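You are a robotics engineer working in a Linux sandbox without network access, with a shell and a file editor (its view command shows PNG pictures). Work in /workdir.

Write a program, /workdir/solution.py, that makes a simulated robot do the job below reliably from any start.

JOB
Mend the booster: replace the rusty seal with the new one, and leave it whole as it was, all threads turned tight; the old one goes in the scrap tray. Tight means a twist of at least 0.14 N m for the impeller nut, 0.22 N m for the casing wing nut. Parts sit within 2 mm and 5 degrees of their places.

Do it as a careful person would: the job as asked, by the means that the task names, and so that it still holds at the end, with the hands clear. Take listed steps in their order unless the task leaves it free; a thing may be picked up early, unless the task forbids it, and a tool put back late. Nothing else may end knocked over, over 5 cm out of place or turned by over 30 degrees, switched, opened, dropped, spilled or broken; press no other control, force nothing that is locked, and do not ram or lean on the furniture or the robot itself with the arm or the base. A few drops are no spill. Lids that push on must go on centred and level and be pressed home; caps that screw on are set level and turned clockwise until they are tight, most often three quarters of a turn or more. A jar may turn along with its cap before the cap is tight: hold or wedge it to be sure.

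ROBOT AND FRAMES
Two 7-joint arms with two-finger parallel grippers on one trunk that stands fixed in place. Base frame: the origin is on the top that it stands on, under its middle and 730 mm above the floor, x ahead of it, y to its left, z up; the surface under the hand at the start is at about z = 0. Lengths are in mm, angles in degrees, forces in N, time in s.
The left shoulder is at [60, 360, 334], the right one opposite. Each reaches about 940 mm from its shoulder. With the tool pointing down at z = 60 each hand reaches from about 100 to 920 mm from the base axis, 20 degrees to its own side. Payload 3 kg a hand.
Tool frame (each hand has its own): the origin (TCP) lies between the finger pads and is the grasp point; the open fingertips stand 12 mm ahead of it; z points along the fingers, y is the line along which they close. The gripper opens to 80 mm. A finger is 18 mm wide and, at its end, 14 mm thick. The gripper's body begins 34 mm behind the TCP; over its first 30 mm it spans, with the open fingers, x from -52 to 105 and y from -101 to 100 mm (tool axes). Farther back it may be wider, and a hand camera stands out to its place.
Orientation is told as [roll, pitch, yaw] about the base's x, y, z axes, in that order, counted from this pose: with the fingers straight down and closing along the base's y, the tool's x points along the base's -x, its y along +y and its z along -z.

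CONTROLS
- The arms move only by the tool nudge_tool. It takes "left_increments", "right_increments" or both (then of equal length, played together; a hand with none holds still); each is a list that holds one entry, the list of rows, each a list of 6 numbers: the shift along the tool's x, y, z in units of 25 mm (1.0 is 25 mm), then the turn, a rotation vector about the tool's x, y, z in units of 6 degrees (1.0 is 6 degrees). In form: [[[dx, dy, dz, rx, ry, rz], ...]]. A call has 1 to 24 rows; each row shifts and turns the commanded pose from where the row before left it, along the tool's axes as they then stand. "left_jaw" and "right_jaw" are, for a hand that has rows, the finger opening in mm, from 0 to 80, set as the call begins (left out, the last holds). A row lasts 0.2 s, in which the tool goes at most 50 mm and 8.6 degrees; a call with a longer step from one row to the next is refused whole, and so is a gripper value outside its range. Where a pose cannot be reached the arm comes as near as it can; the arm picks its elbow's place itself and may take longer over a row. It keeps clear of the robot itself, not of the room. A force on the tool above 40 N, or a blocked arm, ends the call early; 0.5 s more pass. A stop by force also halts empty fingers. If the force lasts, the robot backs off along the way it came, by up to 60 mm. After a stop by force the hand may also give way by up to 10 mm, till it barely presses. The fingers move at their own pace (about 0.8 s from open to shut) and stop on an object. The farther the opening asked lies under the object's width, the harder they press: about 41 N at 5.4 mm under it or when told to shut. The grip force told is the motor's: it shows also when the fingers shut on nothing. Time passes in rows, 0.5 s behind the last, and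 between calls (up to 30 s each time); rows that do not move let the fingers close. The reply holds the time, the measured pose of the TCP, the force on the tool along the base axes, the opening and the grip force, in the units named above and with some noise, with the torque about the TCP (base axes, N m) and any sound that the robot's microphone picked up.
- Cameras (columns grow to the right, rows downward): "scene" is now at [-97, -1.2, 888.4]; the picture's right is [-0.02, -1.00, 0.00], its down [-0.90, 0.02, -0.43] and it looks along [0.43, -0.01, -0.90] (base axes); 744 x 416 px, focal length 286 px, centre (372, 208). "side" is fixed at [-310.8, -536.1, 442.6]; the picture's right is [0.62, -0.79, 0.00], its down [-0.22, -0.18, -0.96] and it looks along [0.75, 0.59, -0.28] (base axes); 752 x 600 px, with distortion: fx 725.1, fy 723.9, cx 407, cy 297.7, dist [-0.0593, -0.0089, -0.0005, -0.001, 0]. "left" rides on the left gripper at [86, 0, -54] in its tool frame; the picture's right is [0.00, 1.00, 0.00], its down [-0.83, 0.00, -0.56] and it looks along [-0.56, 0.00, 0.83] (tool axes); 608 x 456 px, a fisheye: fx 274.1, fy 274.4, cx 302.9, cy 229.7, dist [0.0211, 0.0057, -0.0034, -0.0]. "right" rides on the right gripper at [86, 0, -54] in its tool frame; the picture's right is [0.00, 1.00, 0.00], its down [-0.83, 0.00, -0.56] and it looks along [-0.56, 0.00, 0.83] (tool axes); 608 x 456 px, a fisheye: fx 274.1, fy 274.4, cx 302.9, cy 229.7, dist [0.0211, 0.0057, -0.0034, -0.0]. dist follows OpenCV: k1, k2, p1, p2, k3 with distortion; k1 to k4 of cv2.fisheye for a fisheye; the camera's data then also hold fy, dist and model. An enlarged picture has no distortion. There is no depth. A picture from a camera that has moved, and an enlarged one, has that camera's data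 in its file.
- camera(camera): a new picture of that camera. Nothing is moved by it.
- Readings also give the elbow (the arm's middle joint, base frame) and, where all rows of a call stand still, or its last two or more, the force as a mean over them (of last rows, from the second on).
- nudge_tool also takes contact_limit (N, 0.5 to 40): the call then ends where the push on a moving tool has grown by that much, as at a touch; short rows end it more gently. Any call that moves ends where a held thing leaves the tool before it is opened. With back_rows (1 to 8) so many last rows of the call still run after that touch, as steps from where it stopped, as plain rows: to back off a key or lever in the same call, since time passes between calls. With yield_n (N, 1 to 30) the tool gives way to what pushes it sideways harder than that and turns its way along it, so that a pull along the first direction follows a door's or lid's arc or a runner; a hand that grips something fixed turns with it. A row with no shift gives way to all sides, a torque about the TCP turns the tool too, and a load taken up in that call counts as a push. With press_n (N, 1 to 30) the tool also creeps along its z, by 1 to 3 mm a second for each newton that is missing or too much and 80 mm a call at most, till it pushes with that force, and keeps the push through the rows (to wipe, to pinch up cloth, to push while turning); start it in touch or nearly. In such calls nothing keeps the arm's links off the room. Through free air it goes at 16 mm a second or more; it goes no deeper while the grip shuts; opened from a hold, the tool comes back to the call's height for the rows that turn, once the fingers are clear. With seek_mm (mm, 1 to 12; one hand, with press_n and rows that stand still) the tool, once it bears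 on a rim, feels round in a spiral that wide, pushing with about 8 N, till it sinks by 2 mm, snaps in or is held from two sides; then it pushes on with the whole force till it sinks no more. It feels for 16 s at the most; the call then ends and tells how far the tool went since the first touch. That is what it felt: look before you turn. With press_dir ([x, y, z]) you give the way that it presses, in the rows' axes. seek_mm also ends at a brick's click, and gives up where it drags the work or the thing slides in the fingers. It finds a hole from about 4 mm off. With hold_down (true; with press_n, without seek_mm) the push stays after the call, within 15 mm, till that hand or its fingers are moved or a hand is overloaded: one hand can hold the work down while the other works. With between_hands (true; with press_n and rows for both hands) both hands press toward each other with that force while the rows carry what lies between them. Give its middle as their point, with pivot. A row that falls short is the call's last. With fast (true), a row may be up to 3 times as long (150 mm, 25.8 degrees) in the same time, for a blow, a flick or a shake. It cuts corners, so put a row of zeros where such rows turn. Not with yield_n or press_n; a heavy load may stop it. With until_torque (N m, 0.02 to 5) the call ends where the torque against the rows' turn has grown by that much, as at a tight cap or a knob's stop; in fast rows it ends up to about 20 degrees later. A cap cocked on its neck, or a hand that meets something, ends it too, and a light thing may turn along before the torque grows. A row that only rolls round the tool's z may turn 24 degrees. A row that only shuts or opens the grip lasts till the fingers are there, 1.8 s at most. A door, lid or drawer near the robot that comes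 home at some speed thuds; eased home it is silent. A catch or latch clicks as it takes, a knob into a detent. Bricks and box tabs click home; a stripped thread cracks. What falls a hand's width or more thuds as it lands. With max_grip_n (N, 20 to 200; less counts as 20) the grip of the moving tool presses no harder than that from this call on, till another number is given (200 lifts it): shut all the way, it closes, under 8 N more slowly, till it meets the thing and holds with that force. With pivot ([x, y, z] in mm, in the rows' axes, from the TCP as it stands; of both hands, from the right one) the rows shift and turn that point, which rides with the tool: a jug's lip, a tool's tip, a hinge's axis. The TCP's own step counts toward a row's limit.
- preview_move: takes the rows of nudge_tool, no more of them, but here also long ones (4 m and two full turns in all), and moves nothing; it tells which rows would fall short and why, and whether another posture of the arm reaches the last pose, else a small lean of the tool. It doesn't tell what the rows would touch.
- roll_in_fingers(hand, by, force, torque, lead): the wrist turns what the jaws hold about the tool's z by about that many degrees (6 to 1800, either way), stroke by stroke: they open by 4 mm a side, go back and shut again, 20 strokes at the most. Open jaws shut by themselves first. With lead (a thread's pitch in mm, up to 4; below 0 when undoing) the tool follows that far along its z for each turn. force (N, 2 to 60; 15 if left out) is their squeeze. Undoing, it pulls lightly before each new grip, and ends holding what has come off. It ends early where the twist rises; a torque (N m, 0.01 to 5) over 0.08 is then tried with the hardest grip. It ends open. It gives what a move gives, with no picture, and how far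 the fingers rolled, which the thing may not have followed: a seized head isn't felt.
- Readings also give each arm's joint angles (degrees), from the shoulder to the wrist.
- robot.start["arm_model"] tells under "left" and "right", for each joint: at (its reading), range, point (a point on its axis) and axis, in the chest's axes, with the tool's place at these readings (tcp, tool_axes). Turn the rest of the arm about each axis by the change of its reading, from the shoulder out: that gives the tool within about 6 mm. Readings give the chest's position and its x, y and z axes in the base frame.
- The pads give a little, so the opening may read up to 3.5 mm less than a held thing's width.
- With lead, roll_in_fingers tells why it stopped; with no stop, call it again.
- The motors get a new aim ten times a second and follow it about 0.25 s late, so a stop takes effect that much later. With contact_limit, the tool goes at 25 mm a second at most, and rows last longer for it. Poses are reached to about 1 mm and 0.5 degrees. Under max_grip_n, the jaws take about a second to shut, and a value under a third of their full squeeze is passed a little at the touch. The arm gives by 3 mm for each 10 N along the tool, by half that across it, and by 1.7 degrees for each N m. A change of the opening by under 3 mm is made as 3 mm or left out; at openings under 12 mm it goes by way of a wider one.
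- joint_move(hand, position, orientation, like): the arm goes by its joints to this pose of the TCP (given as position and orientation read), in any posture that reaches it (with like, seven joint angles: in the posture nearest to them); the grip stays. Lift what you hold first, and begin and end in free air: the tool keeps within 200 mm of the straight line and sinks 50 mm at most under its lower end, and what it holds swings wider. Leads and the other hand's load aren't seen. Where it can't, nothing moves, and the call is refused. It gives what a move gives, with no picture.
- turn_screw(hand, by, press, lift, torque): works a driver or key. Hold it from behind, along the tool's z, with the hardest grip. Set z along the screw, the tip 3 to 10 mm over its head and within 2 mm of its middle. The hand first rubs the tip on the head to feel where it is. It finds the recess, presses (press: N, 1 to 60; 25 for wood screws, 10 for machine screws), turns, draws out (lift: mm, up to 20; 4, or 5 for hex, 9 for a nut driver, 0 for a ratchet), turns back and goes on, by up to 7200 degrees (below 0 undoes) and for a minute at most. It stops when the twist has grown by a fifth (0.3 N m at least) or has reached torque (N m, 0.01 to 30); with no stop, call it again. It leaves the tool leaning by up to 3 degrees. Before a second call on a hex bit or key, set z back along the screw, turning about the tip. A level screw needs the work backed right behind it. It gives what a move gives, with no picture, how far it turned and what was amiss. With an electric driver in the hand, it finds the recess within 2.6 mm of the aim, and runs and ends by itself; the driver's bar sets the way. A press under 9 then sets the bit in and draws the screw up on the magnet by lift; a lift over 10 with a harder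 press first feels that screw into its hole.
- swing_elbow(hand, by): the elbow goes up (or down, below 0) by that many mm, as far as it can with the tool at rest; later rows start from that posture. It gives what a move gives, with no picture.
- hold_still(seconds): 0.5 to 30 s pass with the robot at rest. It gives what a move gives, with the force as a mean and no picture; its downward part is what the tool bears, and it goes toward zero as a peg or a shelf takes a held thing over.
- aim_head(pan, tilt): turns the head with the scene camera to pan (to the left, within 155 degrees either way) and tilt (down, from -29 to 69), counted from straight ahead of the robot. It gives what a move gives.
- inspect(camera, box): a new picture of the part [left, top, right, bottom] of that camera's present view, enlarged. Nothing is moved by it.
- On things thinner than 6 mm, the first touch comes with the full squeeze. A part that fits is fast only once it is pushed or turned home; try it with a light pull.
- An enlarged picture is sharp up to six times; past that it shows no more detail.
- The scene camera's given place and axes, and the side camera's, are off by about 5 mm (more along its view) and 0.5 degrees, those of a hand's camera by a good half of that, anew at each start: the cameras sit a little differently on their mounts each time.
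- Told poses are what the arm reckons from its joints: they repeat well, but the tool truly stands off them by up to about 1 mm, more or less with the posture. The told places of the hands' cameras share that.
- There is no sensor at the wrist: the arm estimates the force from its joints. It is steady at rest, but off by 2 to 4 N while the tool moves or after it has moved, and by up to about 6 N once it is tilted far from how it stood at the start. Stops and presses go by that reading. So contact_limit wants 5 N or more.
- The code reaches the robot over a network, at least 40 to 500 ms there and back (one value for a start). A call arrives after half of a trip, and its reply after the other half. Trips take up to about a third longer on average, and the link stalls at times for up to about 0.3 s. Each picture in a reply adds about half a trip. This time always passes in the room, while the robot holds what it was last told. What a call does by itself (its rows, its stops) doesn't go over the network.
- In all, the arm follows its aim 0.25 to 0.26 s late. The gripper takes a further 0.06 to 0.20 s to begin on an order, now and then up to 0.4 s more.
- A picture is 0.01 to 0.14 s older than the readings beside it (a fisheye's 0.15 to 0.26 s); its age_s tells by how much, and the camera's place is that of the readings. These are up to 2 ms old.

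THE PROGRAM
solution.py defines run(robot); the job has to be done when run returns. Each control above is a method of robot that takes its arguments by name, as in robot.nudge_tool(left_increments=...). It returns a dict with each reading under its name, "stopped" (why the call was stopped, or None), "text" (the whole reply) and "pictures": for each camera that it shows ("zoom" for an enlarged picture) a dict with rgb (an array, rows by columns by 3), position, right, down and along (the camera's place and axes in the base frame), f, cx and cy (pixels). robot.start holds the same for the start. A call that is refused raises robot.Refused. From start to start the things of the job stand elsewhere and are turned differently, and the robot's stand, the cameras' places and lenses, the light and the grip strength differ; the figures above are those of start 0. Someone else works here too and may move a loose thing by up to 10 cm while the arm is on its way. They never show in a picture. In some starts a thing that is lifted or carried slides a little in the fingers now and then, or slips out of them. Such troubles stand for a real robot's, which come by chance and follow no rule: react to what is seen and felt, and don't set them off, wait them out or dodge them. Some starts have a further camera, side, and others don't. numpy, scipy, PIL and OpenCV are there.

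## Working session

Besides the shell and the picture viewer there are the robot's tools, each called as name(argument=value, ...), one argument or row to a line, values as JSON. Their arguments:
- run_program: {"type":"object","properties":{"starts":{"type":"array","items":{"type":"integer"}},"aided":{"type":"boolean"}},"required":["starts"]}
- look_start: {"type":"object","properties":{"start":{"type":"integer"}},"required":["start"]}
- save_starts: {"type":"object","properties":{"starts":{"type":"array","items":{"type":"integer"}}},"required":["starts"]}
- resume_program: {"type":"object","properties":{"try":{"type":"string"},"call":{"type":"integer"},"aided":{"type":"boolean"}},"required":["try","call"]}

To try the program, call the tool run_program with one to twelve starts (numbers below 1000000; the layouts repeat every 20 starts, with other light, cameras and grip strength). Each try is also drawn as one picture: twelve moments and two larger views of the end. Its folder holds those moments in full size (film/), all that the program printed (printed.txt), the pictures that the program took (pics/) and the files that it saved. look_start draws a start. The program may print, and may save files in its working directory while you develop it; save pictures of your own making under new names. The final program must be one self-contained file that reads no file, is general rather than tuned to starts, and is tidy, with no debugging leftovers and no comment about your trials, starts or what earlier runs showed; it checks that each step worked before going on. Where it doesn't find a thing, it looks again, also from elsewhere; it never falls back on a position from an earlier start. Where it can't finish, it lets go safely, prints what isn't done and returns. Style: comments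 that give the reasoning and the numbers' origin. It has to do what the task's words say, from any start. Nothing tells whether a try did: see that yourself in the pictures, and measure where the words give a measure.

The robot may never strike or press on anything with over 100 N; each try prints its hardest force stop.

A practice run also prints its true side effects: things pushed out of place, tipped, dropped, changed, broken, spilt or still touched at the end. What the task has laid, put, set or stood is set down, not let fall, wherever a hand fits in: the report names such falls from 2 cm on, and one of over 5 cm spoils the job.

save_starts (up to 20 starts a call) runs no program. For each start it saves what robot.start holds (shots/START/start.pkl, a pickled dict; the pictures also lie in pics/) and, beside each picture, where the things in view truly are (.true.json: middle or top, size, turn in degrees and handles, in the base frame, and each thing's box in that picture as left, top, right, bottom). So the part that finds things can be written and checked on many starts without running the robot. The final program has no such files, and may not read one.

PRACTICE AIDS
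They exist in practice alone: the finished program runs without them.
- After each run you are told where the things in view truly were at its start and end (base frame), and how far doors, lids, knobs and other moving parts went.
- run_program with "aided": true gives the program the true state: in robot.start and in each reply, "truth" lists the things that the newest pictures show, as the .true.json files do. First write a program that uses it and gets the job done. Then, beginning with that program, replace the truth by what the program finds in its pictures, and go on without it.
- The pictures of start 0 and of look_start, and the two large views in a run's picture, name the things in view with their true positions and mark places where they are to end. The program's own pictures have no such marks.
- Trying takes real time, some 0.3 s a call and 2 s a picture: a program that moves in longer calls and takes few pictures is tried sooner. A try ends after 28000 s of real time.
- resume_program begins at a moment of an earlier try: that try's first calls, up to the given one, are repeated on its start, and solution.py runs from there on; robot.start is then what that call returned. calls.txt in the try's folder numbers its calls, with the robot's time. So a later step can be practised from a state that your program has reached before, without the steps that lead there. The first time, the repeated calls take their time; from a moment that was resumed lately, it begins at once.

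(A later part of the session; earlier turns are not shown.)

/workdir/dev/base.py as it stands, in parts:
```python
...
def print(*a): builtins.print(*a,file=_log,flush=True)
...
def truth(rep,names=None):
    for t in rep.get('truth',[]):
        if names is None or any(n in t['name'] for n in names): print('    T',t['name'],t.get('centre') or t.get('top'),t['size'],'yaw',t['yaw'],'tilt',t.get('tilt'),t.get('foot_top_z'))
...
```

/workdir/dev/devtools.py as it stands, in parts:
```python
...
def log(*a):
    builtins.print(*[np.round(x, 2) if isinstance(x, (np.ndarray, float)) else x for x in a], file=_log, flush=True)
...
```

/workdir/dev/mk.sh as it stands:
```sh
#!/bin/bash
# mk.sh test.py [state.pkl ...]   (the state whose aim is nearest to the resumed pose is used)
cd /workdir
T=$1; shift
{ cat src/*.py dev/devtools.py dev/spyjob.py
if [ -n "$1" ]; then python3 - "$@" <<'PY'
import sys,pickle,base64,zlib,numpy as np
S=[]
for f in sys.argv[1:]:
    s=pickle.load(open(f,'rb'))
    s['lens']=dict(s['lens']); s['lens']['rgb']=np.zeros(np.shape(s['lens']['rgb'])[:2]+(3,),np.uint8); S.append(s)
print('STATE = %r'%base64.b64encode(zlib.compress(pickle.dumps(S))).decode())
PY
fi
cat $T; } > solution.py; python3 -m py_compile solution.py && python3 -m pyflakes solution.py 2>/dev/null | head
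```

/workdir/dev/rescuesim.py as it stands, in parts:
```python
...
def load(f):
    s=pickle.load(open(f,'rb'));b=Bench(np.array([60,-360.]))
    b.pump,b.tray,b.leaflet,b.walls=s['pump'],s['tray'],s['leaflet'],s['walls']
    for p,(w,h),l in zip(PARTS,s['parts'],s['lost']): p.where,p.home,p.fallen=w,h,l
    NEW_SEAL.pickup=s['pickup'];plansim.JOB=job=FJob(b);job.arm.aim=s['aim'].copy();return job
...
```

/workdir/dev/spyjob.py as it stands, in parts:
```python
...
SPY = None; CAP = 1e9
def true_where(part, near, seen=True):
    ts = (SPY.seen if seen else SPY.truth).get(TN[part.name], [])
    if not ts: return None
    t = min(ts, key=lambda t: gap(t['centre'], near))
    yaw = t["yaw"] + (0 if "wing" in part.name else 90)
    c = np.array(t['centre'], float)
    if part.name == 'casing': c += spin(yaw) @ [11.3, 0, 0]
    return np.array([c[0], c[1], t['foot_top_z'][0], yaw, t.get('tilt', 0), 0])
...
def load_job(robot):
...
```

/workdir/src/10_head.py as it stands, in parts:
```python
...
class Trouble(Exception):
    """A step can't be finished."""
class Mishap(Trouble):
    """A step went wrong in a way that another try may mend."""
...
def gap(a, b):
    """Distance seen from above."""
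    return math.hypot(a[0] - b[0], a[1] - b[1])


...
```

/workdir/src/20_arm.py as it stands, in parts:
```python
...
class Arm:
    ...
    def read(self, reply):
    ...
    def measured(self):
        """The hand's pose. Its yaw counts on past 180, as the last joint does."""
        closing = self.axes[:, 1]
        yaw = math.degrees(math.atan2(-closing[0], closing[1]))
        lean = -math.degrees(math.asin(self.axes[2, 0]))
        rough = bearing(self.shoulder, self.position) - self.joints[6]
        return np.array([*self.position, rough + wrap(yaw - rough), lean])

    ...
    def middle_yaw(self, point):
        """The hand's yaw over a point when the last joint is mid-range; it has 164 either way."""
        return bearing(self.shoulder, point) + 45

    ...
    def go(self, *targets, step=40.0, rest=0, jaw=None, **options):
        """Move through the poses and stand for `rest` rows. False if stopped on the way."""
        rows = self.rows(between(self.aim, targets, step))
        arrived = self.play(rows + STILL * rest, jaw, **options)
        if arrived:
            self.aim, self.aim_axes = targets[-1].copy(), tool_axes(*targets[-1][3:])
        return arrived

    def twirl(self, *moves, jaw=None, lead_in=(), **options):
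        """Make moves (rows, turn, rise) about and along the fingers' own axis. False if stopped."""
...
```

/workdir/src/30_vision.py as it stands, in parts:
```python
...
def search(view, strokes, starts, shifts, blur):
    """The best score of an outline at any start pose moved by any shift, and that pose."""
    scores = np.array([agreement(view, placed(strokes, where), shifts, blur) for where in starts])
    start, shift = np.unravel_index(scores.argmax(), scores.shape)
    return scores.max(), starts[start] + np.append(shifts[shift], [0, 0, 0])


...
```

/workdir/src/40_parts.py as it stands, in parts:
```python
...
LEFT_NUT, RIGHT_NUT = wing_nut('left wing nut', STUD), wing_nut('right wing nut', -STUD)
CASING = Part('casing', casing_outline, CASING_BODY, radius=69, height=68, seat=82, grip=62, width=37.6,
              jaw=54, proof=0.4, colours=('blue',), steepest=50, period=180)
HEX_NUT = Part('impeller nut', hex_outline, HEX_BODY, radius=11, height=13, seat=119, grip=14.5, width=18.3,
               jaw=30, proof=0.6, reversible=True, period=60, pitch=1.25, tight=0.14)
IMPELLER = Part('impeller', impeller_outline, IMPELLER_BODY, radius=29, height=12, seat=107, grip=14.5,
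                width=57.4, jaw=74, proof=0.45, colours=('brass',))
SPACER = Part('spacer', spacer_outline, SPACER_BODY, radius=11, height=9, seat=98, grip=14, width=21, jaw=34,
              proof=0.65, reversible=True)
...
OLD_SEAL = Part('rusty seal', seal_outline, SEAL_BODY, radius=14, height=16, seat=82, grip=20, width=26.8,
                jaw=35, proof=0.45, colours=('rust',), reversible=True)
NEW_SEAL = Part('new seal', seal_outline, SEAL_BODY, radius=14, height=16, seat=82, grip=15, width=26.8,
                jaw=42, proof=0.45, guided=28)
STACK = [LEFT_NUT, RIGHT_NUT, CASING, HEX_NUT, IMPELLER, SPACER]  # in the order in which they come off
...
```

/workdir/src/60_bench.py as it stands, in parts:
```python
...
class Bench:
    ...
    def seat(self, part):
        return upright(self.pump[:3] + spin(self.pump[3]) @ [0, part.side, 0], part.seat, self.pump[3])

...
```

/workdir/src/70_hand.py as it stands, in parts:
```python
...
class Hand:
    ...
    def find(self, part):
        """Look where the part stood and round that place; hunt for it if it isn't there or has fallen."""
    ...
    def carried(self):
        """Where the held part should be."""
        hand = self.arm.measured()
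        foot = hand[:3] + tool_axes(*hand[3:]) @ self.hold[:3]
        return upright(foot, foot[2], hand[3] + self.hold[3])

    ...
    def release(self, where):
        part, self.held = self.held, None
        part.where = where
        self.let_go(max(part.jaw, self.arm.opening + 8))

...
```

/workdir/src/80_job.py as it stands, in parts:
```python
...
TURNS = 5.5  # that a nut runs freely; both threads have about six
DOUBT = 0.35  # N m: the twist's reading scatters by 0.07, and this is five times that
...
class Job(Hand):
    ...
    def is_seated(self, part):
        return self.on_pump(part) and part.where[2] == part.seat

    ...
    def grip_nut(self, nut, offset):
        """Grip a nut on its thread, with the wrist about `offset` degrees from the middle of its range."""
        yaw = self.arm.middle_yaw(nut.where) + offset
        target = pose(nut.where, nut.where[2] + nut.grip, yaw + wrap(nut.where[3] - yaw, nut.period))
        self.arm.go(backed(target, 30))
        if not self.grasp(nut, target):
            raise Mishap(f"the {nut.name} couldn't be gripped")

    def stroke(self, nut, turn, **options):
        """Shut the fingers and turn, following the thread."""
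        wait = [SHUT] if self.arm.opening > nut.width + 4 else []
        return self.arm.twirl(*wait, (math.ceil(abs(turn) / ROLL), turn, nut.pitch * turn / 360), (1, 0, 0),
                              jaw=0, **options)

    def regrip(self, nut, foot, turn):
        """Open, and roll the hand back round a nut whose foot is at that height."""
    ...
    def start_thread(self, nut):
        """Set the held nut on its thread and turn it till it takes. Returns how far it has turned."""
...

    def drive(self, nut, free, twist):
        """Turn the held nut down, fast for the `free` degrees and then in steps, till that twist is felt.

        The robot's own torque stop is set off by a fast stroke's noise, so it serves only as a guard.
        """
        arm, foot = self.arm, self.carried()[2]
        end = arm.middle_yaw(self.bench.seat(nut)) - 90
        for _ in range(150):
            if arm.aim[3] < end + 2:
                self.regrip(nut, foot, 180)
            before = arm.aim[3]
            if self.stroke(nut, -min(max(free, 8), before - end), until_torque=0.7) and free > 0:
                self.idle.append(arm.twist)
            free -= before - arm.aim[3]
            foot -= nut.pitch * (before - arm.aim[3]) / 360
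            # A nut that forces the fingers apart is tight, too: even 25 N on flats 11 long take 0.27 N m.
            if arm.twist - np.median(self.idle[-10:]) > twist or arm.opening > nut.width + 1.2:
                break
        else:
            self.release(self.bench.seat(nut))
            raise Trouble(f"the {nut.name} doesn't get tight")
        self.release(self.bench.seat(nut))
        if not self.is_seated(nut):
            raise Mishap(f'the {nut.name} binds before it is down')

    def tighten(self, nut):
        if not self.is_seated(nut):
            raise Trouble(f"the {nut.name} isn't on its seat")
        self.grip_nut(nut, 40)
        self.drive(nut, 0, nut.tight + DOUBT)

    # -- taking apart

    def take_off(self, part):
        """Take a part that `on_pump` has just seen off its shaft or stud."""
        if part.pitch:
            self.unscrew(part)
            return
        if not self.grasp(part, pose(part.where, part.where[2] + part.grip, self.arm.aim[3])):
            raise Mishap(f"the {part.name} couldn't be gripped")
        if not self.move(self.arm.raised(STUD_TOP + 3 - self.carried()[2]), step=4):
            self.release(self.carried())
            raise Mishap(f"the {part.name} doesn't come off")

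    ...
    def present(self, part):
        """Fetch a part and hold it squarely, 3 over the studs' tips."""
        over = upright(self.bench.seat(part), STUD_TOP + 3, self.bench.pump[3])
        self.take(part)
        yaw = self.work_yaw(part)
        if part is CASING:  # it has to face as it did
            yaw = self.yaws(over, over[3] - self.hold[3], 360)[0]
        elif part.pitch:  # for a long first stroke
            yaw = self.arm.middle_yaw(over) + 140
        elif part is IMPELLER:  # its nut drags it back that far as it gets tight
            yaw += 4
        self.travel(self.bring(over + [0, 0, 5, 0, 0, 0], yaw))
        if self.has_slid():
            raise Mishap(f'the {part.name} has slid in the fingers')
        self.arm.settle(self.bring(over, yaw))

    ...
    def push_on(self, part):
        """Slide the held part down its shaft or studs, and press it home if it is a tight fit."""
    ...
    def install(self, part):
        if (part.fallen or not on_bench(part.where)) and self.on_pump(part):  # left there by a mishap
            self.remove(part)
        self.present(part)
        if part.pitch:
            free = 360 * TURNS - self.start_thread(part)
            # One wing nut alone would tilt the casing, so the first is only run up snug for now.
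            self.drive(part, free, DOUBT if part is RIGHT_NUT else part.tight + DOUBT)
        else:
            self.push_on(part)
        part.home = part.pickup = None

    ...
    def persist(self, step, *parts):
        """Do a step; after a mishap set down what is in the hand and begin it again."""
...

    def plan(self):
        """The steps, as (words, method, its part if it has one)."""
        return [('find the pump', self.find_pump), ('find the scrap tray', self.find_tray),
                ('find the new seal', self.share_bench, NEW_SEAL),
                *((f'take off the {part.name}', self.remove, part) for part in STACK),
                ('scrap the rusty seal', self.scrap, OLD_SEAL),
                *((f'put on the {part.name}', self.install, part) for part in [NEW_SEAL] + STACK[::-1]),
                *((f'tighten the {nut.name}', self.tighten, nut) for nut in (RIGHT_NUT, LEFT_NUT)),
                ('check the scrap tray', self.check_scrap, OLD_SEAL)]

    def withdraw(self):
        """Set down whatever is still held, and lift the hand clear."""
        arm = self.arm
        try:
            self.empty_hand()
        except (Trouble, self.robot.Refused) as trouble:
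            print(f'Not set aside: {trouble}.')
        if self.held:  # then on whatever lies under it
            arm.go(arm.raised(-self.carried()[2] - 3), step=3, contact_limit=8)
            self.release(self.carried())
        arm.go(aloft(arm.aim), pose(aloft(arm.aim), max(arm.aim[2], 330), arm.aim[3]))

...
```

resume_program(
  try="060_start489",
  call=184,
  aided=true,
)

```text
start 489: the program ran to its end; ended at 476 s after 59 calls; force stops 0; side effects: none; picture: runs/068_start489/film.png
truly, at the start (base frame, mm): new seal middle [253.0, 170.0, 8.0], turned -162.0 degrees; closed pump impeller middle [255.0, 40.0, 113.0], turned -90.0 degrees; blue booster casing middle [243.0, 40.0, 116.0], turned -90.0 degrees; impeller nut middle [255.0, 40.0, 125.0], turned -90.0 degrees; casing wing nut middle [255.0, 98.0, 137.0], turned -90.0 degrees; casing wing nut middle [255.0, -18.0, 137.0], turned -90.0 degrees; scrap tray top [253.0, -102.0, 4.0], turned 93.0 degrees; booster pump leaflet middle [546.0, -22.0, 133.0], turned -89.0 degrees; scrap tray middle [253.0, -102.0, 13.0], turned 93.0 degrees
truly, at the end (base frame, mm): new seal middle [253.0, 170.0, 8.0], turned -162.0 degrees; closed pump impeller middle [255.0, 40.0, 113.0], turned -90.0 degrees; blue booster casing middle [383.0, -339.0, 34.0], turned -40.0 degrees; impeller nut middle [255.0, 40.0, 125.0], turned -89.0 degrees; casing wing nut middle [151.0, -45.0, 10.0], turned 171.0 degrees; casing wing nut middle [390.0, -30.0, 10.0], turned -171.0 degrees; scrap tray top [253.0, -102.0, 4.0], turned 93.0 degrees; scrap tray middle [253.0, -102.0, 13.0], turned 93.0 degrees; booster pump leaflet middle [546.0, -22.0, 133.0], turned -89.0 degrees
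True -1 [('ller nut', [(-90.0, 119.0)]), ('impeller', [(-90.0, 107.0)]), ('l spacer', []), ('new seal', []), ('sty seal', [])] [[ 0.05  0.06 -0.03  0.17  0.14  0.08]
 [57.4  57.4  57.4  57.4  57.4  57.4 ]]
True 1 [('ller nut', [(-90.0, 119.0)]), ('impeller', [(-102.0, 107.0)]), ('l spacer', []), ('new seal', []), ('sty seal', [])] [[-0.04 -0.08 -0.06 -0.1  -0.2  -0.2 ]
 [57.1  57.1  57.1  57.1  57.1  57.1 ]]
[('ller nut', [(-89.0, 119.0)]), ('impeller', [(-90.0, 107.0)]), ('l spacer', []), ('new seal', []), ('sty seal', [])]
[[  0.    0.    0.    0.    0.    0.    0.    0. ]
 [  1.3  -1.7  -5.2  -8.6  -8.7 -12.  -14.9 -14.9]]
```

```bash
cd /workdir
ls runs | grep -E "^02[0-3]"; for d in runs/022_*; do echo $d; grep -E "nudge|roll" $d/log.txt | sed -E 's/ q \[.*el \[[^]]*\]//' | cut -c1-170 | tail -62; done
```

```text
020_start0
021_start0
022_start0
023_start0
runs/022_start0
  #3 t1178 nudge r 15 jaw=28.0 [305.3, -17.4, 143.7] [0.2, 0.1, 168.0] F [0.4, -1.6, 2.8] Mz -0.04 op 27.9  
  #4 t1181 nudge r 12 jaw=0.0 [305.3, -17.6, 143.3] [0.0, 0.0, -12.4] F [-1.5, -2.0, 6.8] Mz -0.13 op 14.6  
  #5 t1186 nudge r 15 jaw=28.0 [305.5, -18.2, 142.0] [0.0, 0.1, 168.0] F [0.7, -2.1, 3.4] Mz 0.03 op 27.7  
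  #6 t1190 nudge r 12 jaw=0.0 [305.1, -17.3, 141.9] [0.1, 0.1, -12.5] F [-0.1, -0.5, 3.6] Mz -0.01 op 15.0  
  #7 t1194 nudge r 15 jaw=28.0 [304.9, -17.7, 141.8] [0.1, 0.1, 167.9] F [0.2, -0.3, 2.6] Mz 0.02 op 27.9  
  #8 t1197 nudge r 12 jaw=0.0 [305.6, -17.4, 141.5] [0.0, 0.1, -12.2] F [0.5, -1.0, 4.5] Mz -0.09 op 15.0  
  #9 t1201 nudge r 15 jaw=28.0 [305.3, -17.8, 142.3] [0.3, 0.0, 167.8] F [-0.5, -0.8, 3.9] Mz 0.07 op 27.9  
  #10 t1205 nudge r 12 jaw=0.0 [305.2, -17.4, 142.1] [0.1, 0.1, -12.4] F [-0.2, -0.7, 6.2] Mz 0.05 op 14.6  
  #11 t1209 nudge r 15 jaw=28.0 [305.4, -17.8, 141.1] [0.2, 0.1, 167.7] F [0.0, -1.7, 2.7] Mz 0.07 op 27.7  
  #12 t1211 nudge r 4 jaw=0.0 [305.4, -17.7, 141.2] [0.2, 0.2, 167.7] F [0.4, -1.1, 2.9] Mz 0.07 op 15.0  
  #13 t1213 nudge r 3  [305.4, -17.7, 141.1] [0.1, 0.1, 147.7] F [-0.8, -0.7, 3.7] Mz 0.07 op 15.0  
  #14 t1214 nudge r 3  [305.3, -17.8, 141.1] [0.1, 0.1, 127.6] F [-1.4, -1.8, 2.8] Mz 0.05 op 15.0  
  #15 t1216 nudge r 3  [305.3, -17.8, 141.0] [0.1, 0.1, 107.7] F [-0.2, -1.1, 3.4] Mz -0.08 op 15.0  
  #16 t1217 nudge r 3  [305.3, -17.8, 141.0] [0.1, 0.1, 87.7] F [-0.9, -1.3, 2.9] Mz -0.06 op 15.0  
  #17 t1218 nudge r 3  [305.2, -17.8, 140.9] [0.2, 0.1, 67.7] F [0.7, -0.6, 3.5] Mz 0.02 op 15.0  
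  #18 t1220 nudge r 3  [305.2, -17.7, 140.9] [0.2, 0.0, 47.8] F [0.4, -0.6, 4.3] Mz 0.05 op 15.0  
  #19 t1222 nudge r 3  [305.2, -17.7, 140.9] [0.0, 0.3, 27.9] F [0.7, -2.3, 3.2] Mz -0.02 op 15.0  
  #20 t1224 nudge r 3  [305.1, -17.7, 141.1] [-0.2, -0.1, 7.8] F [-2.7, -0.4, 2.4] Mz 0.12 op 14.8  
  #21 t1225 nudge r 3  [305.1, -17.6, 141.2] [0.0, -0.1, -11.9] F [-0.7, -0.7, 1.9] Mz -0.11 op 14.5  
  #22 t1229 nudge r 15 jaw=28.0 [305.1, -18.2, 143.1] [0.0, 0.1, 167.8] F [0.2, -1.8, 3.5] Mz 0.01 op 28.4  
  #23 t1231 nudge r 4 jaw=0.0 [305.3, -17.7, 143.4] [0.0, 0.1, 167.8] F [0.9, 0.7, 3.9] Mz 0.02 op 14.3  
  #24 t1233 nudge r 3  [305.2, -17.7, 143.3] [-0.1, 0.0, 148.0] F [0.2, -1.5, 6.2] Mz 0.14 op 14.6  
  #25 t1234 nudge r 3  [305.2, -17.7, 143.3] [-0.1, 0.0, 128.2] F [-0.1, -0.9, 5.9] Mz 0.19 op 14.6  
  #26 t1236 nudge r 3  [305.3, -17.7, 143.3] [-0.1, -0.1, 108.5] F [-1.7, -1.2, 6.8] Mz 0.27 op 14.6  
  #27 t1237 nudge r 3  [305.3, -17.7, 143.3] [0.0, -0.2, 104.5] F [-0.8, -1.7, 6.7] Mz 0.3 op 14.6  
  #28 t1239 nudge r 3  [305.3, -17.7, 143.3] [0.0, -0.1, 100.3] F [-0.4, -1.3, 5.9] Mz 0.28 op 14.8  
  #29 t1241 nudge r 3  [305.3, -17.7, 143.3] [0.0, -0.1, 96.3] F [-0.4, -2.4, 5.2] Mz 0.25 op 14.8  
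  #30 t1242 nudge r 3  [305.3, -17.7, 143.3] [0.1, 0.0, 92.5] F [0.1, -3.1, 5.9] Mz 0.43 op 14.8  
  #31 t1244 nudge r 3  [305.3, -17.7, 143.2] [0.1, 0.0, 88.7] F [0.6, -2.9, 5.1] Mz 0.37 op 14.8  
  #32 t1245 nudge r 3  [305.3, -17.7, 143.2] [0.1, -0.1, 84.5] F [1.2, -3.7, 5.8] Mz 0.35 op 14.8  
  #33 t1247 nudge r 3  [305.3, -17.7, 143.2] [0.1, -0.1, 80.7] F [0.3, -3.3, 6.2] Mz 0.47 op 15.0  
  #34 t1248 nudge r 3  [305.3, -17.7, 143.2] [0.1, -0.2, 76.8] F [1.1, -2.6, 4.0] Mz 0.5 op 15.0  
  #35 t1250 nudge r 3  [305.3, -17.7, 143.2] [0.0, -0.1, 72.8] F [0.4, -3.2, 6.7] Mz 0.39 op 15.0  
  #36 t1251 nudge r 3  [305.3, -17.7, 143.2] [0.0, -0.1, 68.9] F [0.2, -2.6, 6.6] Mz 0.45 op 15.0  
  #37 t1253 nudge r 3  [305.2, -17.7, 143.2] [-0.1, 0.0, 64.9] F [1.1, -1.2, 3.8] Mz 0.53 op 15.0  
  #38 t1254 nudge r 3  [305.2, -17.6, 142.9] [-0.2, 0.1, 60.7] F [1.9, -2.3, 5.0] Mz 0.48 op 15.0  
  #39 t1256 nudge r 3  [305.2, -17.6, 142.9] [-0.2, 0.0, 56.8] F [0.7, -3.5, 5.3] Mz 0.46 op 15.0  
  #40 t1257 nudge r 3  [305.3, -17.6, 142.9] [-0.2, 0.0, 52.7] F [1.0, -1.7, 5.1] Mz 0.59 op 15.0  
  #41 t1259 nudge r 3  [305.3, -17.6, 142.9] [-0.2, 0.0, 49.0] F [0.4, -1.0, 6.1] Mz 0.54 op 15.0  
  #42 t1260 nudge r 3  [305.3, -17.6, 142.9] [-0.1, 0.0, 45.0] F [1.1, -1.3, 5.7] Mz 0.59 op 15.0  
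  #43 t1262 nudge r 3  [305.3, -17.7, 142.9] [-0.1, 0.0, 40.9] F [0.4, -0.9, 5.6] Mz 0.6 op 15.0  
  #44 t1263 nudge r 3  [305.3, -17.7, 142.9] [-0.1, 0.0, 37.0] F [0.1, -1.0, 6.8] Mz 0.56 op 15.0  
  #45 t1265 nudge r 3  [305.3, -17.7, 142.9] [0.0, 0.0, 33.1] F [0.3, -1.4, 6.5] Mz 0.54 op 15.0  
  #46 t1266 nudge r 3  [305.3, -17.7, 142.8] [0.1, 0.2, 28.7] F [0.4, -1.2, 6.1] Mz 0.49 op 15.1  
  #47 t1268 nudge r 3  [305.3, -17.7, 142.8] [0.1, 0.2, 25.1] F [0.4, -1.4, 6.9] Mz 0.51 op 15.0  
  #48 t1269 nudge r 3  [305.3, -17.7, 142.8] [0.1, 0.1, 20.9] F [-0.5, -1.6, 7.3] Mz 0.53 op 15.0  
  #49 t1271 nudge r 3  [305.3, -17.7, 142.8] [0.2, 0.1, 17.0] F [0.4, -1.0, 6.1] Mz 0.55 op 15.0  
  #50 t1272 nudge r 3  [305.3, -17.7, 142.8] [0.1, 0.1, 13.0] F [0.7, -1.6, 5.2] Mz 0.55 op 15.1  
  #51 t1274 nudge r 3  [305.4, -17.7, 142.8] [0.0, 0.2, 9.0] F [-0.3, -1.9, 6.0] Mz 0.59 op 15.1  
  #52 t1275 nudge r 3  [305.4, -17.7, 142.7] [0.1, 0.1, 5.1] F [3.3, -2.3, 5.9] Mz 0.71 op 15.1  
  #53 t1277 nudge r 3  [305.4, -17.7, 142.7] [0.1, 0.3, 1.3] F [1.1, -2.1, 6.7] Mz 0.6 op 15.1  
  #54 t1278 nudge r 3  [305.4, -17.7, 142.7] [0.0, 0.2, -2.7] F [1.0, -3.2, 7.3] Mz 0.68 op 15.1  
  #55 t1280 nudge r 3  [305.4, -17.7, 142.7] [0.0, 0.2, -6.8] F [1.1, -3.5, 7.0] Mz 0.79 op 15.1  
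  #56 t1281 nudge r 3  [305.4, -17.7, 142.7] [0.0, 0.3, -10.7] F [1.2, -2.6, 5.6] Mz 0.73 op 15.1  
  #57 t1286 nudge r 15 jaw=28.0 [305.3, -17.8, 140.1] [0.3, 0.0, 167.7] F [-0.9, -2.5, 3.2] Mz 0.01 op 28.1  
  #58 t1288 nudge r 4 jaw=0.0 [305.4, -17.6, 140.3] [0.1, 0.0, 168.5] F [-0.4, -1.3, 2.8] Mz 0.39 op 15.3  
  #59 t1289 nudge r 3  [305.4, -17.6, 140.3] [0.0, -0.2, 165.0] F [-1.1, -1.8, 3.5] Mz 0.63 op 15.3  
  #60 t1291 nudge r 3  [305.4, -17.7, 140.3] [0.0, -0.3, 161.2] F [-1.0, -1.7, 3.6] Mz 0.69 op 15.3  
  #61 t1292 nudge r 3  [305.4, -17.7, 140.3] [0.0, -0.3, 157.4] F [0.0, -1.3, 5.1] Mz 0.75 op 15.3  
  #62 t1294 nudge r 3  [305.3, -17.7, 140.3] [-0.1, -0.2, 154.9] F [1.7, -1.4, 4.5] Mz 1.64 op 15.6  
  #64 t1296 nudge r 1 jaw=28.0 [305.3, -17.6, 140.3] [0.4, 0.0, 151.9] F [-1.3, -0.6, 3.6] Mz 0.06 op 27.5  
  #65 t1297 nudge r 2  [305.2, -17.9, 170.9] [0.3, 0.0, 151.9] F [0.8, -1.1, -0.6] Mz -0.13 op 27.5  
```

```bash
cd /workdir && python3 - <<'PY'
import re
L=open('runs/060_start489/log.txt').read().split('\n')
on=False; out=[]
for l in L:
    if l.startswith('STEP'):
        on='wing' in l and 'remove' not in l
        if on: print(' '.join(out)); out=[]; print(l)
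    if on and 'until_torque' in l:
        m=re.search(r'#(\d+) .*\] \[[-\d.]+, [-\d.]+, ([-\d.]+)\] F .* Mz ([-\d.]+) op ([\d.]+)',l)
        out.append('%.0f:%s'%(float(m[2]),m[3]))
    if on and l.startswith('FIT pump'): out.append('| '+l[l.find('true'):]+' |')
print(' '.join(out))
PY
```

```text
STEP install right wing nut 547
15:-0.17 15:-0.17 15:-0.03 15:-0.09 16:0.08 15:0.09 15:-0.08 15:-0.08 15:-0.07 66:-0.03 57:-0.02 50:0.02 41:-0.02 34:-0.08 25:-0.11 17:-0.1 -170:0.02 -179:0.07 174:0.04 165:-0.13 158:-0.01 149:0.15 141:0.13 133:0.01 126:-0.09 118:-0.19 110:-0.07 102:-0.07 93:-0.01 86:0.16 77:-0.09 70:0.02 62:0.03 53:-0.04 46:-0.04 38:-0.06 29:-0.08 22:0.03 15:0.0 -173:-0.14 180:-0.06 171:-0.22 164:-0.1 156:0.03 147:-0.06 140:0.01 132:-0.03 124:0.01 116:-0.02 108:0.06 100:0.01 92:0.05 84:0.07 76:0.28 | true [255. -18. 127. -73.   0.   0.] |
STEP install left wing nut 648
22:-0.14 22:0.08 22:-0.07 22:-0.11 22:0.07 22:0.09 22:0.09 22:-0.07 22:-0.1 72:0.12 64:0.15 56:0.13 48:0.11 40:0.19 32:0.19 24:0.11 -164:-0.08 -172:0.08 -180:0.23 172:0.28 164:0.17 156:0.13 148:0.12 140:0.18 132:0.15 124:0.16 116:0.2 108:0.33 100:0.4 92:0.14 84:0.22 76:0.31 68:0.35 60:0.25 53:0.44 45:0.42 37:0.29 28:0.54 23:0.57 -161:0.54 -168:1.06 | true [255.  98. 127.  52.   0.   0.] |
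STEP tighten right wing nut 741
| true [255. -18. 127. -70.   0.   0.] | 102:0.14 94:-0.12 86:0.02 79:0.32 76:0.4 | true [255. -18. 127. -70.   0.   0.] |
STEP tighten left wing nut 764
| true [255.  98. 127.  52.   0.   0.] | -134:-0.06 -142:-0.04 -150:0.15 -158:0.17 -161:0.48 -165:0.73 | true [255.  98. 127.  52.   0.   0.] |
```

```bash
cd /workdir && cat > dev/t50.py <<'PY'
def run(robot):
    job = load_job(robot); arm = job.arm
    def yaw(nut):
        job.robot.camera(camera='right'); t = true_where(nut, job.bench.seat(nut))
        if t is None or gap(t, job.bench.seat(nut)) > 10:
            job.robot.camera(camera='scene'); t = true_where(nut, job.bench.seat(nut))
        return 999 if t is None or gap(t, job.bench.seat(nut)) > 10 else t[3]
    def steps(nut, turn, n, limit):
        row = []
        for i in range(n):
            arm.twirl((1, turn, 0), (2, 0, 0), jaw=0); tw = arm.twist
            row.append('%.0f/%.0f:%.2f' % (arm.measured()[3] - y0, yaw(nut), tw))
            if abs(tw) > limit: break
        print(nut.name, turn, ' '.join(row))
    for nut, plan in PLANS:
        job.is_seated(nut); job.grip_nut(nut, 0); y0 = arm.measured()[3]
        for p in plan: steps(nut, *p)
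        job.release(job.bench.seat(nut))
PLANS = [(LEFT_NUT, [(-3, 25, 1.3), (3, 34, 1.6), (-3, 40, 1.3)]), (RIGHT_NUT, [(3, 16, 1.6), (-3, 40, 1.3)])]
PY
bash dev/mk.sh dev/t50.py runs/060_start489/state_remove_left_wing_nut.pkl runs/060_start489/state_check_scrap_rusty_seal.pkl
```

```text
(no output)
```

resume_program(
  try="060_start489",
  call=37,
  aided=true,
)

```text
start 489: the program ran to its end; ended at 382 s after 334 calls; force stops 0; side effects: none; picture: runs/069_start489/film.png
truly, at the start (base frame, mm): new seal middle [253.0, 170.0, 8.0], turned -162.0 degrees; closed pump impeller middle [255.0, 40.0, 113.0], turned -90.0 degrees; blue booster casing middle [243.0, 40.0, 116.0], turned -90.0 degrees; impeller nut middle [255.0, 40.0, 125.0], turned -90.0 degrees; casing wing nut middle [255.0, 98.0, 137.0], turned -90.0 degrees; casing wing nut middle [255.0, -18.0, 137.0], turned -90.0 degrees; scrap tray top [253.0, -102.0, 4.0], turned 93.0 degrees; booster pump leaflet middle [546.0, -22.0, 133.0], turned -89.0 degrees; scrap tray middle [253.0, -102.0, 13.0], turned 93.0 degrees
truly, at the end (base frame, mm): new seal middle [253.0, 170.0, 8.0], turned -162.0 degrees; closed pump impeller middle [255.0, 40.0, 113.0], turned -90.0 degrees; blue booster casing middle [243.0, 40.0, 116.0], turned -90.0 degrees; impeller nut middle [255.0, 40.0, 125.0], turned -90.0 degrees; casing wing nut middle [255.0, 98.0, 137.0], turned -147.0 degrees; casing wing nut middle [255.0, -18.0, 137.0], turned -129.0 degrees; scrap tray top [253.0, -102.0, 4.0], turned 93.0 degrees; scrap tray middle [253.0, -102.0, 13.0], turned 93.0 degrees; booster pump leaflet middle [546.0, -22.0, 133.0], turned -89.0 degrees
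left wing nut -3 -3/-90:0.16 -6/-90:0.09 -9/-90:0.11 -12/-90:0.11 -15/-90:0.19 -18/-90:0.10 -21/-90:0.14 -24/-90:0.09 -27/-90:-0.01 -30/-90:0.04 -33/-92:0.09 -36/-95:0.18 -39/-98:0.19 -42/-101:0.32 -44/-103:0.19 -47/-106:0.26 -50/-109:0.35 -54/-112:0.44 -56/-114:0.45 -59/-117:0.42 -62/-120:0.38 -65/-122:0.39 -68/-125:0.40 -71/-128:0.55 -74/-130:0.44
left wing nut 3 -72/-131:0.08 -69/-130:0.00 -66/-130:-0.09 -63/-130:-0.09 -60/-130:-0.11 -57/-130:-0.03 -54/-130:-0.02 -51/-130:-0.20 -48/-130:-0.11 -45/-130:-0.12 -42/-130:0.09 -39/-130:0.01 -36/-130:-0.07 -33/-130:-0.09 -30/-130:-0.11 -27/-130:-0.14 -24/-130:-0.04 -21/-130:-0.02 -18/-130:-0.11 -15/-130:-0.09 -12/-130:0.03 -9/-129:-0.13 -7/-129:-0.45 -4/-126:-0.43 -1/-123:-0.40 2/-120:-0.29 5/-117:-0.43 8/-114:-0.30 11/-110:-0.27 14/-107:-0.36 17/-104:-0.28 20/-101:-0.11 24/-97:-0.20 27/-94:-0.13
left wing nut -3 24/-94:0.17 21/-94:0.00 18/-94:0.01 15/-94:0.17 12/-94:0.18 9/-94:0.23 6/-94:0.14 3/-94:0.07 -0/-94:0.09 -3/-94:-0.06 -6/-94:-0.12 -9/-94:0.07 -12/-94:-0.01 -15/-94:0.02 -18/-94:-0.09 -21/-94:-0.10 -24/-94:0.00 -27/-94:-0.12 -30/-94:-0.05 -33/-94:-0.01 -36/-95:0.15 -39/-98:-0.08 -42/-101:0.05 -45/-103:0.13 -48/-106:0.34 -50/-109:0.35 -53/-111:0.29 -56/-114:0.43 -59/-117:0.46 -62/-120:0.29 -65/-122:0.40 -68/-125:0.44 -71/-127:0.53 -74/-130:0.64 -77/-133:0.63 -80/-136:0.62 -83/-139:0.63 -86/-141:0.63 -89/-144:0.70 -92/-146:0.75
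right wing nut 3 3/-90:0.03 6/-90:-0.13 9/-90:-0.03 12/-90:-0.09 15/-89:-0.05 18/-89:-0.11 21/-89:-0.03 24/-89:-0.06 27/-89:-0.18 30/-89:-0.11 33/-88:-0.04 36/-85:-0.11 39/-82:-0.22 42/-79:-0.17 45/-76:-0.12 48/-73:-0.11
right wing nut -3 45/-73:-0.03 42/-73:-0.16 39/-73:-0.05 36/-74:-0.06 33/-74:-0.08 30/-74:-0.07 27/-74:0.00 24/-75:-0.04 21/-75:0.15 18/-75:0.02 15/-76:0.03 12/-76:0.02 9/-76:0.07 6/-76:0.00 3/-76:0.00 0/-76:0.19 -3/-76:0.02 -6/-76:0.01 -9/-77:0.09 -12/-77:-0.04 -15/-77:0.12 -18/-79:0.16 -21/-81:0.25 -24/-84:0.25 -27/-87:0.12 -30/-90:0.22 -33/-93:0.19 -35/-95:0.16 -39/-98:0.26 -41/-101:0.27 -44/-104:0.09 -48/-107:0.17 -50/-109:0.19 -54/-112:0.39 -56/-115:0.41 -59/-118:0.39 -62/-120:0.34 -65/-123:0.47 -68/-126:0.51 -71/-129:0.60
```

```bash
cd /workdir
sed -i 's/^PLANS.*/PLANS = [(RIGHT_NUT, [(-9, 16, 2.2)]), (RIGHT_NUT, [(-6, 24, 2.2)]), (RIGHT_NUT, [(-5, 24, 2.6), (5, 24, 3)])]/' dev/t50.py
bash dev/mk.sh dev/t50.py runs/060_start489/state_remove_right_wing_nut.pkl
```

```text
(no output)
```

resume_program(
  try="060_start489",
  call=97,
  aided=true,
)

```text
start 489: the program ran to its end; ended at 395 s after 185 calls; force stops 0; side effects: none; picture: runs/070_start489/film.png
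truly, at the start (base frame, mm): new seal middle [253.0, 170.0, 8.0], turned -162.0 degrees; closed pump impeller middle [255.0, 40.0, 113.0], turned -90.0 degrees; blue booster casing middle [243.0, 40.0, 116.0], turned -90.0 degrees; impeller nut middle [255.0, 40.0, 125.0], turned -90.0 degrees; casing wing nut middle [255.0, 98.0, 137.0], turned -90.0 degrees; casing wing nut middle [255.0, -18.0, 137.0], turned -90.0 degrees; scrap tray top [253.0, -102.0, 4.0], turned 93.0 degrees; booster pump leaflet middle [546.0, -22.0, 133.0], turned -89.0 degrees; scrap tray middle [253.0, -102.0, 13.0], turned 93.0 degrees
truly, at the end (base frame, mm): new seal middle [253.0, 170.0, 8.0], turned -162.0 degrees; blue booster casing middle [243.0, 39.0, 117.0], turned -90.0 degrees; casing wing nut middle [151.0, -45.0, 10.0], turned 171.0 degrees; casing wing nut middle [255.0, -18.0, 136.0], turned 94.0 degrees; scrap tray top [253.0, -102.0, 4.0], turned 93.0 degrees; scrap tray middle [253.0, -102.0, 13.0], turned 93.0 degrees; booster pump leaflet middle [546.0, -22.0, 133.0], turned -89.0 degrees
right wing nut -9 -9/-99:-0.06 -18/-108:-0.09 -27/-117:0.03 -36/-126:-0.04 -45/-135:-0.09 -54/-144:-0.01 -63/-153:0.09 -72/-162:0.02 -81/-170:0.15 -90/-173:-0.07 -99/-176:0.04 -108/-180:0.05 -117/179:0.08 -126/174:0.17 -135/165:0.10 -144/156:0.06
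right wing nut -6 -6/156:0.11 -12/156:0.04 -18/156:0.00 -24/156:-0.08 -30/155:0.02 -35/152:0.24 -42/146:0.11 -47/140:0.14 -54/134:0.03 -59/129:0.15 -65/123:0.22 -71/117:0.35 -77/112:0.32 -83/106:0.33 -89/100:0.34 -95/94:0.53 -101/88:0.62 -107/83:0.40 -113/77:0.60 -119/71:0.61 -125/66:0.62 -130/66:1.14 -135/66:1.22 -140/66:1.85
right wing nut -5 -5/66:0.04 -10/66:-0.05 -15/66:0.01 -20/66:0.10 -25/66:0.19 -29/66:0.20 -33/66:0.95 -38/66:1.05 -43/66:1.34 -47/66:1.73 -51/66:2.20 -55/65:2.88
right wing nut 5 -53/66:1.09 -49/66:0.94 -44/66:0.76 -39/66:0.62 -34/66:0.57 -30/66:0.02 -25/66:-0.09 -20/67:-0.16 -15/67:-0.07 -10/68:-0.22 -5/68:-0.03 -0/69:-0.04 5/69:-0.09 10/69:-0.10 15/69:-0.06 20/70:-0.10 25/70:-0.02 30/71:-0.12 35/71:-0.09 39/74:-0.09 45/78:-0.17 49/83:-0.24 54/88:-0.32 60/93:-0.10
```

```bash
cd /workdir
cat > dev/wing.py <<'PY'
import re,glob,sys,json,numpy as np
for d in sorted(glob.glob(sys.argv[1])):
    P=json.load(open(d+'/pics.json')); z={}; y={}
    for p in P:
        if p.get('kind')=='pump' and p['share']>0.45: z.setdefault(p['part'],[]).append(p['where'][2]); y.setdefault(p['part'],[]).append(p['true'][3] if p['true'] else 999)
    S={}; cur=None
    for l in open(d+'/log.txt'):
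        if l.startswith('STEP'): cur=' '.join(l.split()[1:-1]); last=None
        m=re.search(r'#(\d+) t\d+ nudge r (\d+) .*\] \[[-\d.]+, [-\d.]+, ([-\d.]+)\] F .* Mz ([-\d.]+) op ([\d.]+)',l)
        if m:
            if 'until_torque' in l: S.setdefault(cur,[]).append(((last-float(m[3])+20)%360-20,float(m[4])))
            last=float(m[3])
    out=d[-3:]
    for n in ('right wing nut','left wing nut'):
        if 'tighten '+n not in S: continue
        a=np.array(S['install '+n]); b=np.array(S['tighten '+n]); base=np.median(a[:9,1])
        out+=' | %s dz %5.2f turn %4.0f last %s  t: %3.0f %s yaw %s'%(n[0],z[n][-1]-z[n][0],a[:,0].sum(),np.round(a[-3:,1]-base,1),b[:,0].sum(),np.round(b[-2:,1]-base,1),[int(v) for v in y[n][-3:]])
    print(out.replace('  ',' '))
PY
python3 dev/wing.py 'runs/0[56][90]_start4[6-9]*'
```

```text
460 | r dz 0.09 turn 2117 last [0.1 0.1 0.3] t: 32 [0.4 0.6] yaw [-95, -92, -92] | l dz 0.12 turn 1951 last [0.2 0.4 0.6] t: 42 [0.5 0.6] yaw [77, 77, 66]
461 | r dz 0.07 turn 2069 last [0.4 0.4 0.6] t: 34 [0.4 0.7] yaw [-50, -49, -50] | l dz 0.53 turn 1977 last [0.4 0.5 0.8] t: 39 [0.5 0.8] yaw [-125, -125, -125]
462 | r dz -0.25 turn 2110 last [0.2 0.2 0.5] t: 33 [0.6 0.8] yaw [-86, -85, -86] | l dz -0.11 turn 1976 last [0.5 0.5 0.7] t: 34 [0.4 0.8] yaw [55, 55, 55]
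463 | r dz 0.18 turn 2085 last [0.2 0.2 0.3] t: 33 [0.4 0.6] yaw [-61, -60, -60] | l dz -0.24 turn 1967 last [0.4 0.3 0.7] t: 35 [0.2 0.6] yaw [68, 68, 68]
464 | r dz -0.03 turn 2134 last [0.4 0.5 0.5] t: 36 [0.7 1. ] yaw [-110, -109, -110] | l dz 0.04 turn 1964 last [0.3 0.4 0.9] t: 31 [-0.  0.5] yaw [68, 68, 68]
465 | r dz -0.17 turn 2122 last [0.3 0.3 0.6] t: 38 [0.3 0.9] yaw [-89, -89, -89] | l dz -0.04 turn 1976 last [0.4 0.4 0.8] t: 41 [0.5 1. ] yaw [62, 62, 62]
466 | r dz 0.35 turn 2094 last [0.2 0.3 0.4] t: 34 [0.2 0.7] yaw [-79, -79, -79] | l dz -0.08 turn 1974 last [0.3 0.4 0.8] t: 33 [0.5 0.8] yaw [51, 51, 51]
467 | r dz -0.30 turn 2062 last [0.2 0.2 0.3] t: 36 [0.4 0.9] yaw [-23, -23, -24] | l dz -0.20 turn 1937 last [0.1 0.3 0.4] t: 64 [0.2 0.5] yaw [104, 104, 72]
471 | r dz -0.15 turn 2099 last [0.4 0.4 0.5] t: 35 [0.5 0.7] yaw [-78, -77, -78] | l dz 0.13 turn 1993 last [0.3 0.4 0.6] t: 33 [0.3 0.6] yaw [38, 38, 38]
472 | r dz -0.21 turn 2201 last [0.3 0.5 0.6] t: 38 [0.4 1. ] yaw [-169, -169, -169] | l dz 0.02 turn 1921 last [0.7 0.6 0.8] t: 61 [0.6 0.9] yaw [-66, -66, -93]
475 | r dz -0.28 turn 2093 last [0.4 0.4 0.4] t: 34 [0.5 0.8] yaw [-70, -68, -68] | l dz -0.14 turn 1975 last [0.3 0.5 0.8] t: 33 [0.5 0.7] yaw [57, 57, 57]
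478 | r dz 0.18 turn 1858 last [0.1 0.1 0.2] t: 132 [0.2 0.5] yaw [144, 144, 43] | l dz -0.28 turn 2013 last [0.2 0.3 0.5] t: 31 [-0.  0.5] yaw [20, 20, 19]
480 | r dz -0.26 turn 2060 last [0.2 0.2 0.4] t: 37 [0.6 0.9] yaw [-38, -38, -39] | l dz -0.21 turn 1967 last [0.4 0.6 0.9] t: 35 [0.1 0.6] yaw [65, 65, 65]
481 | r dz 0.12 turn 2100 last [0.2 0.4 0.4] t: 37 [0.5 0.7] yaw [-82, -81, -81] | l dz 0.36 turn 1967 last [0.2 0.5 0.7] t: 38 [0.4 0.6] yaw [66, 66, 66]
482 | r dz -0.15 turn 2068 last [0.2 0.2 0.4] t: 36 [0.3 0.7] yaw [-46, -46, -47] | l dz 0.18 turn 2048 last [0.2 0.6 0.9] t: 33 [0.5 0.8] yaw [-16, -16, -16]
483 | r dz 0.45 turn 2133 last [0.2 0.3 0.4] t: 33 [0.6 0.7] yaw [-108, -107, -108] | l dz 0.08 turn 1927 last [0.4 0.5 0.6] t: 69 [0.5 0.7] yaw [104, 104, 68]
484 | r dz -0.32 turn 2078 last [0.2 0.4 0.5] t: 33 [0.6 0.8] yaw [-54, -54, -54] | l dz 0.17 turn 1968 last [0.5 0.5 1. ] t: 35 [0.4 0.7] yaw [66, 66, 66]
485 | r dz 0.03 turn 2115 last [0.2 0.2 0.5] t: 33 [0.5 0.7] yaw [-85, -83, -84] | l dz -0.21 turn 1963 last [0.4 0.5 0.6] t: 34 [0.3 0.6] yaw [75, 75, 75]
486 | r dz 0.27 turn 2162 last [0.3 0.3 0.4] t: 32 [0.4 0.7] yaw [-148, -146, -147] | l dz -0.18 turn 1933 last [0.5 0.4 0.7] t: 47 [0.5 0.7] yaw [90, 90, 75]
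487 | r dz -0.54 turn 2078 last [0. 0.2 0.3] t: 35 [0.4 0.8] yaw [-40, -39, -39] | l dz 0.25 turn 1966 last [0.3 0.3 0.8] t: 33 [0.3 0.8] yaw [78, 78, 78]
489 | r dz -0.21 turn 2103 last [0.1 0.2 0.4] t: 34 [0.4 0.5] yaw [-73, -70, -70] | l dz 0.15 turn 1989 last [0.6 0.6 1.1] t: 38 [0.6 0.8] yaw [52, 52, 52]
490 | r dz -0.09 turn 2037 last [0.1 0.2 0.4] t: 36 [0.2 0.6] yaw [-13, -13, -17] | l dz 0.44 turn 1978 last [0.1 0.4 0.6] t: 37 [0.4 0.9] yaw [56, 56, 56]
492 | r dz -0.62 turn 2274 last [0.2 0.3 0.4] t: 35 [0.4 0.8] yaw [118, 118, 117] | l dz -0.36 turn 1996 last [0.2 0.5 0.8] t: 33 [0.4 0.7] yaw [47, 47, 47]
493 | r dz 0.07 turn 2069 last [0.3 0.3 0.4] t: 36 [0.3 0.7] yaw [-44, -43, -44] | l dz -0.03 turn 1971 last [0.2 0.5 1. ] t: 40 [0.5 1.1] yaw [68, 68, 68]
489
```

```bash
cd /workdir
cat dev/ed.py; python3 - <<'PY'
import sys; sys.path.insert(0,'dev')
from ed import *
s=open(J).read()
a=s.index('    def drive(self'); b=s.index('    # -- taking apart')
s=s[:a]+'''    def is_tight(self, nut):
        """The twist is felt beyond doubt, or it forces the fingers apart.

        The weakest grip is 25 N. On flats 11 long, less the pads' give, that takes 0.2 N m.
        """
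        arm = self.arm
        return arm.twist - np.median(self.idle[-10:]) > nut.tight + DOUBT or arm.opening > nut.width + 1.2

    def drive(self, nut, turn, step):
        """Turn the held nut down by up to `turn` degrees, `step` at a time, and let go. True if it got tight.

        The robot's own torque stop is set off by a fast stroke's noise, so it serves only as a guard.
        """
        arm, foot, tight = self.arm, self.carried()[2], False
        end = arm.middle_yaw(self.bench.seat(nut)) - 90
        while turn > 2 and not tight:
            if arm.aim[3] < end + 2:
                self.regrip(nut, foot, 180)
            before = arm.aim[3]
            if self.stroke(nut, -min(step, turn, before - end), until_torque=0.7) and step > 90:
                self.idle.append(arm.twist)
            gone = max(before - arm.aim[3], 2)  # so that a blocked hand doesn't try for ever
            turn, foot, tight = turn - gone, foot - nut.pitch * gone / 360, self.is_tight(nut)
        self.release(self.bench.seat(nut))
        return tight

    def run_down(self, nut):
        """Screw the held nut on, till just short of its seat."""
        self.drive(nut, 360 * TURNS - self.start_thread(nut), 180)
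        if not self.is_seated(nut):
            raise Mishap(f'the {nut.name} binds before it is down')

    def tighten(self, *nuts):
        """Turn each of these nuts tight, with a fresh grip that lies square on its flats or wings."""
        for nut in nuts:
            if not self.is_seated(nut):
                raise Mishap(f"the {nut.name} isn't to be seen on its seat")
            self.grip_nut(nut, 40)
            if not self.drive(nut, 720, 6):
                raise Trouble(f"the {nut.name} doesn't get tight")

'''+s[b:]
old=s[s.index("        if part.pitch:\n            free = 360"):s.index("        else:\n            self.push_on(part)")]
s=s.replace(old,"        if part.pitch:\n            self.run_down(part)\n")
s=s.replace("            yaw += 4\n","            yaw += 24\n")
a=s.index('    def plan(self'); b=s.index('    def withdraw')
s=s[:a]+'''    def plan(self):
        """The steps, as (words, method, its parts).

        Each new grip turns the hex nut on by a few degrees; six bring it to about 0.3 N m. The wing
        nuts are tightened in turn, since one alone would tilt the casing.
        """
        def each(words, step, *parts):
            return [(f'{words} the {part.name}', step, part) for part in parts]

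        return [('find the pump', self.find_pump), ('find the scrap tray', self.find_tray),
                ('find the new seal', self.share_bench, NEW_SEAL),
                *each('take off', self.remove, *STACK),
                ('scrap the rusty seal', self.scrap, OLD_SEAL),
                *each('put on', self.install, NEW_SEAL, SPACER, IMPELLER, HEX_NUT),
                ('tighten the impeller nut', self.tighten, *[HEX_NUT] * 6),
                *each('put on', self.install, CASING, RIGHT_NUT, LEFT_NUT),
                ('tighten the wing nuts', self.tighten, *[LEFT_NUT, RIGHT_NUT] * 2),
                ('check the scrap tray', self.check_scrap, OLD_SEAL)]

'''+s[b:]
open(J,'w').write(s)
PY
cat dev/t44.py; cat > dev/t51.py <<'PY'
def run(robot):
    job = load_job(robot); nut = HEX_NUT; arm = job.arm
    def true_yaw():
        return [[t['yaw'] for t in SPY.truth.get(n, [])] for n in ('impeller nut', 'closed pump impeller', 'casing wing nut')]
    _drive = job.drive
    def drive(nut, turn, step):
        n = SPY.n; t = true_yaw(); r = _drive(nut, turn, step); print(nut.name, t, 'calls', SPY.n - n, r); return r
    job.drive = drive
    def steps(jaw, sign, n=6):
        row = []
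        for i in range(n):
            arm.twirl((1, sign * 1, 0), (3, 0, 0), jaw=jaw); row.append((arm.twist, arm.opening))
        return np.array(row)
    plan = job.plan(); k = [s[0] for s in plan].index('put on the impeller')
    for s in plan[k:]:
        job.persist(*s[1:])
        if s[0] == 'tighten the impeller nut':
            for sign in (1, -1, 1, -1):
                job.is_seated(nut); t = true_yaw()
                job.grip_nut(nut, 0); a = steps(0, sign); job.release(job.bench.seat(nut))
                print(sign, t, 'held %.2f' % a[2:, 0].mean(), a[:, 0], 'op', a[-1, 1])
PY
bash dev/mk.sh dev/t51.py runs/060_start489/state_install_impeller.pkl
```

```text
J='/workdir/src/80_job.py';H='/workdir/src/70_hand.py';P='/workdir/src/40_parts.py';A='/workdir/src/20_arm.py';V='/workdir/src/30_vision.py';B='/workdir/src/60_bench.py';C='/workdir/src/50_coarse.py'
def sub(f,a,b):
    s=open(f).read();assert s.count(a)==1,(f,a,s.count(a));open(f,'w').write(s.replace(a,b))
def cut(f,a,b,new):
    s=open(f).read();i=s.index(a);j=s.index(b,i) if b else len(s);open(f,'w').write(s[:i]+new+s[j:])
def run(robot):
    job = load_job(robot)
    steps = job.plan()
    first = 'scrap the rusty seal' if not on_bench(OLD_SEAL.where) else 'put on the right wing nut'
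    steps = steps[[s[0] for s in steps].index(first):]
    try:
        for s in steps[:STEPS]: job.persist(*s[1:]); print('DONE', s[0], SPY.n)
    except Trouble as e: print('TROUBLE', e)
    job.withdraw()
STEPS = 1
```

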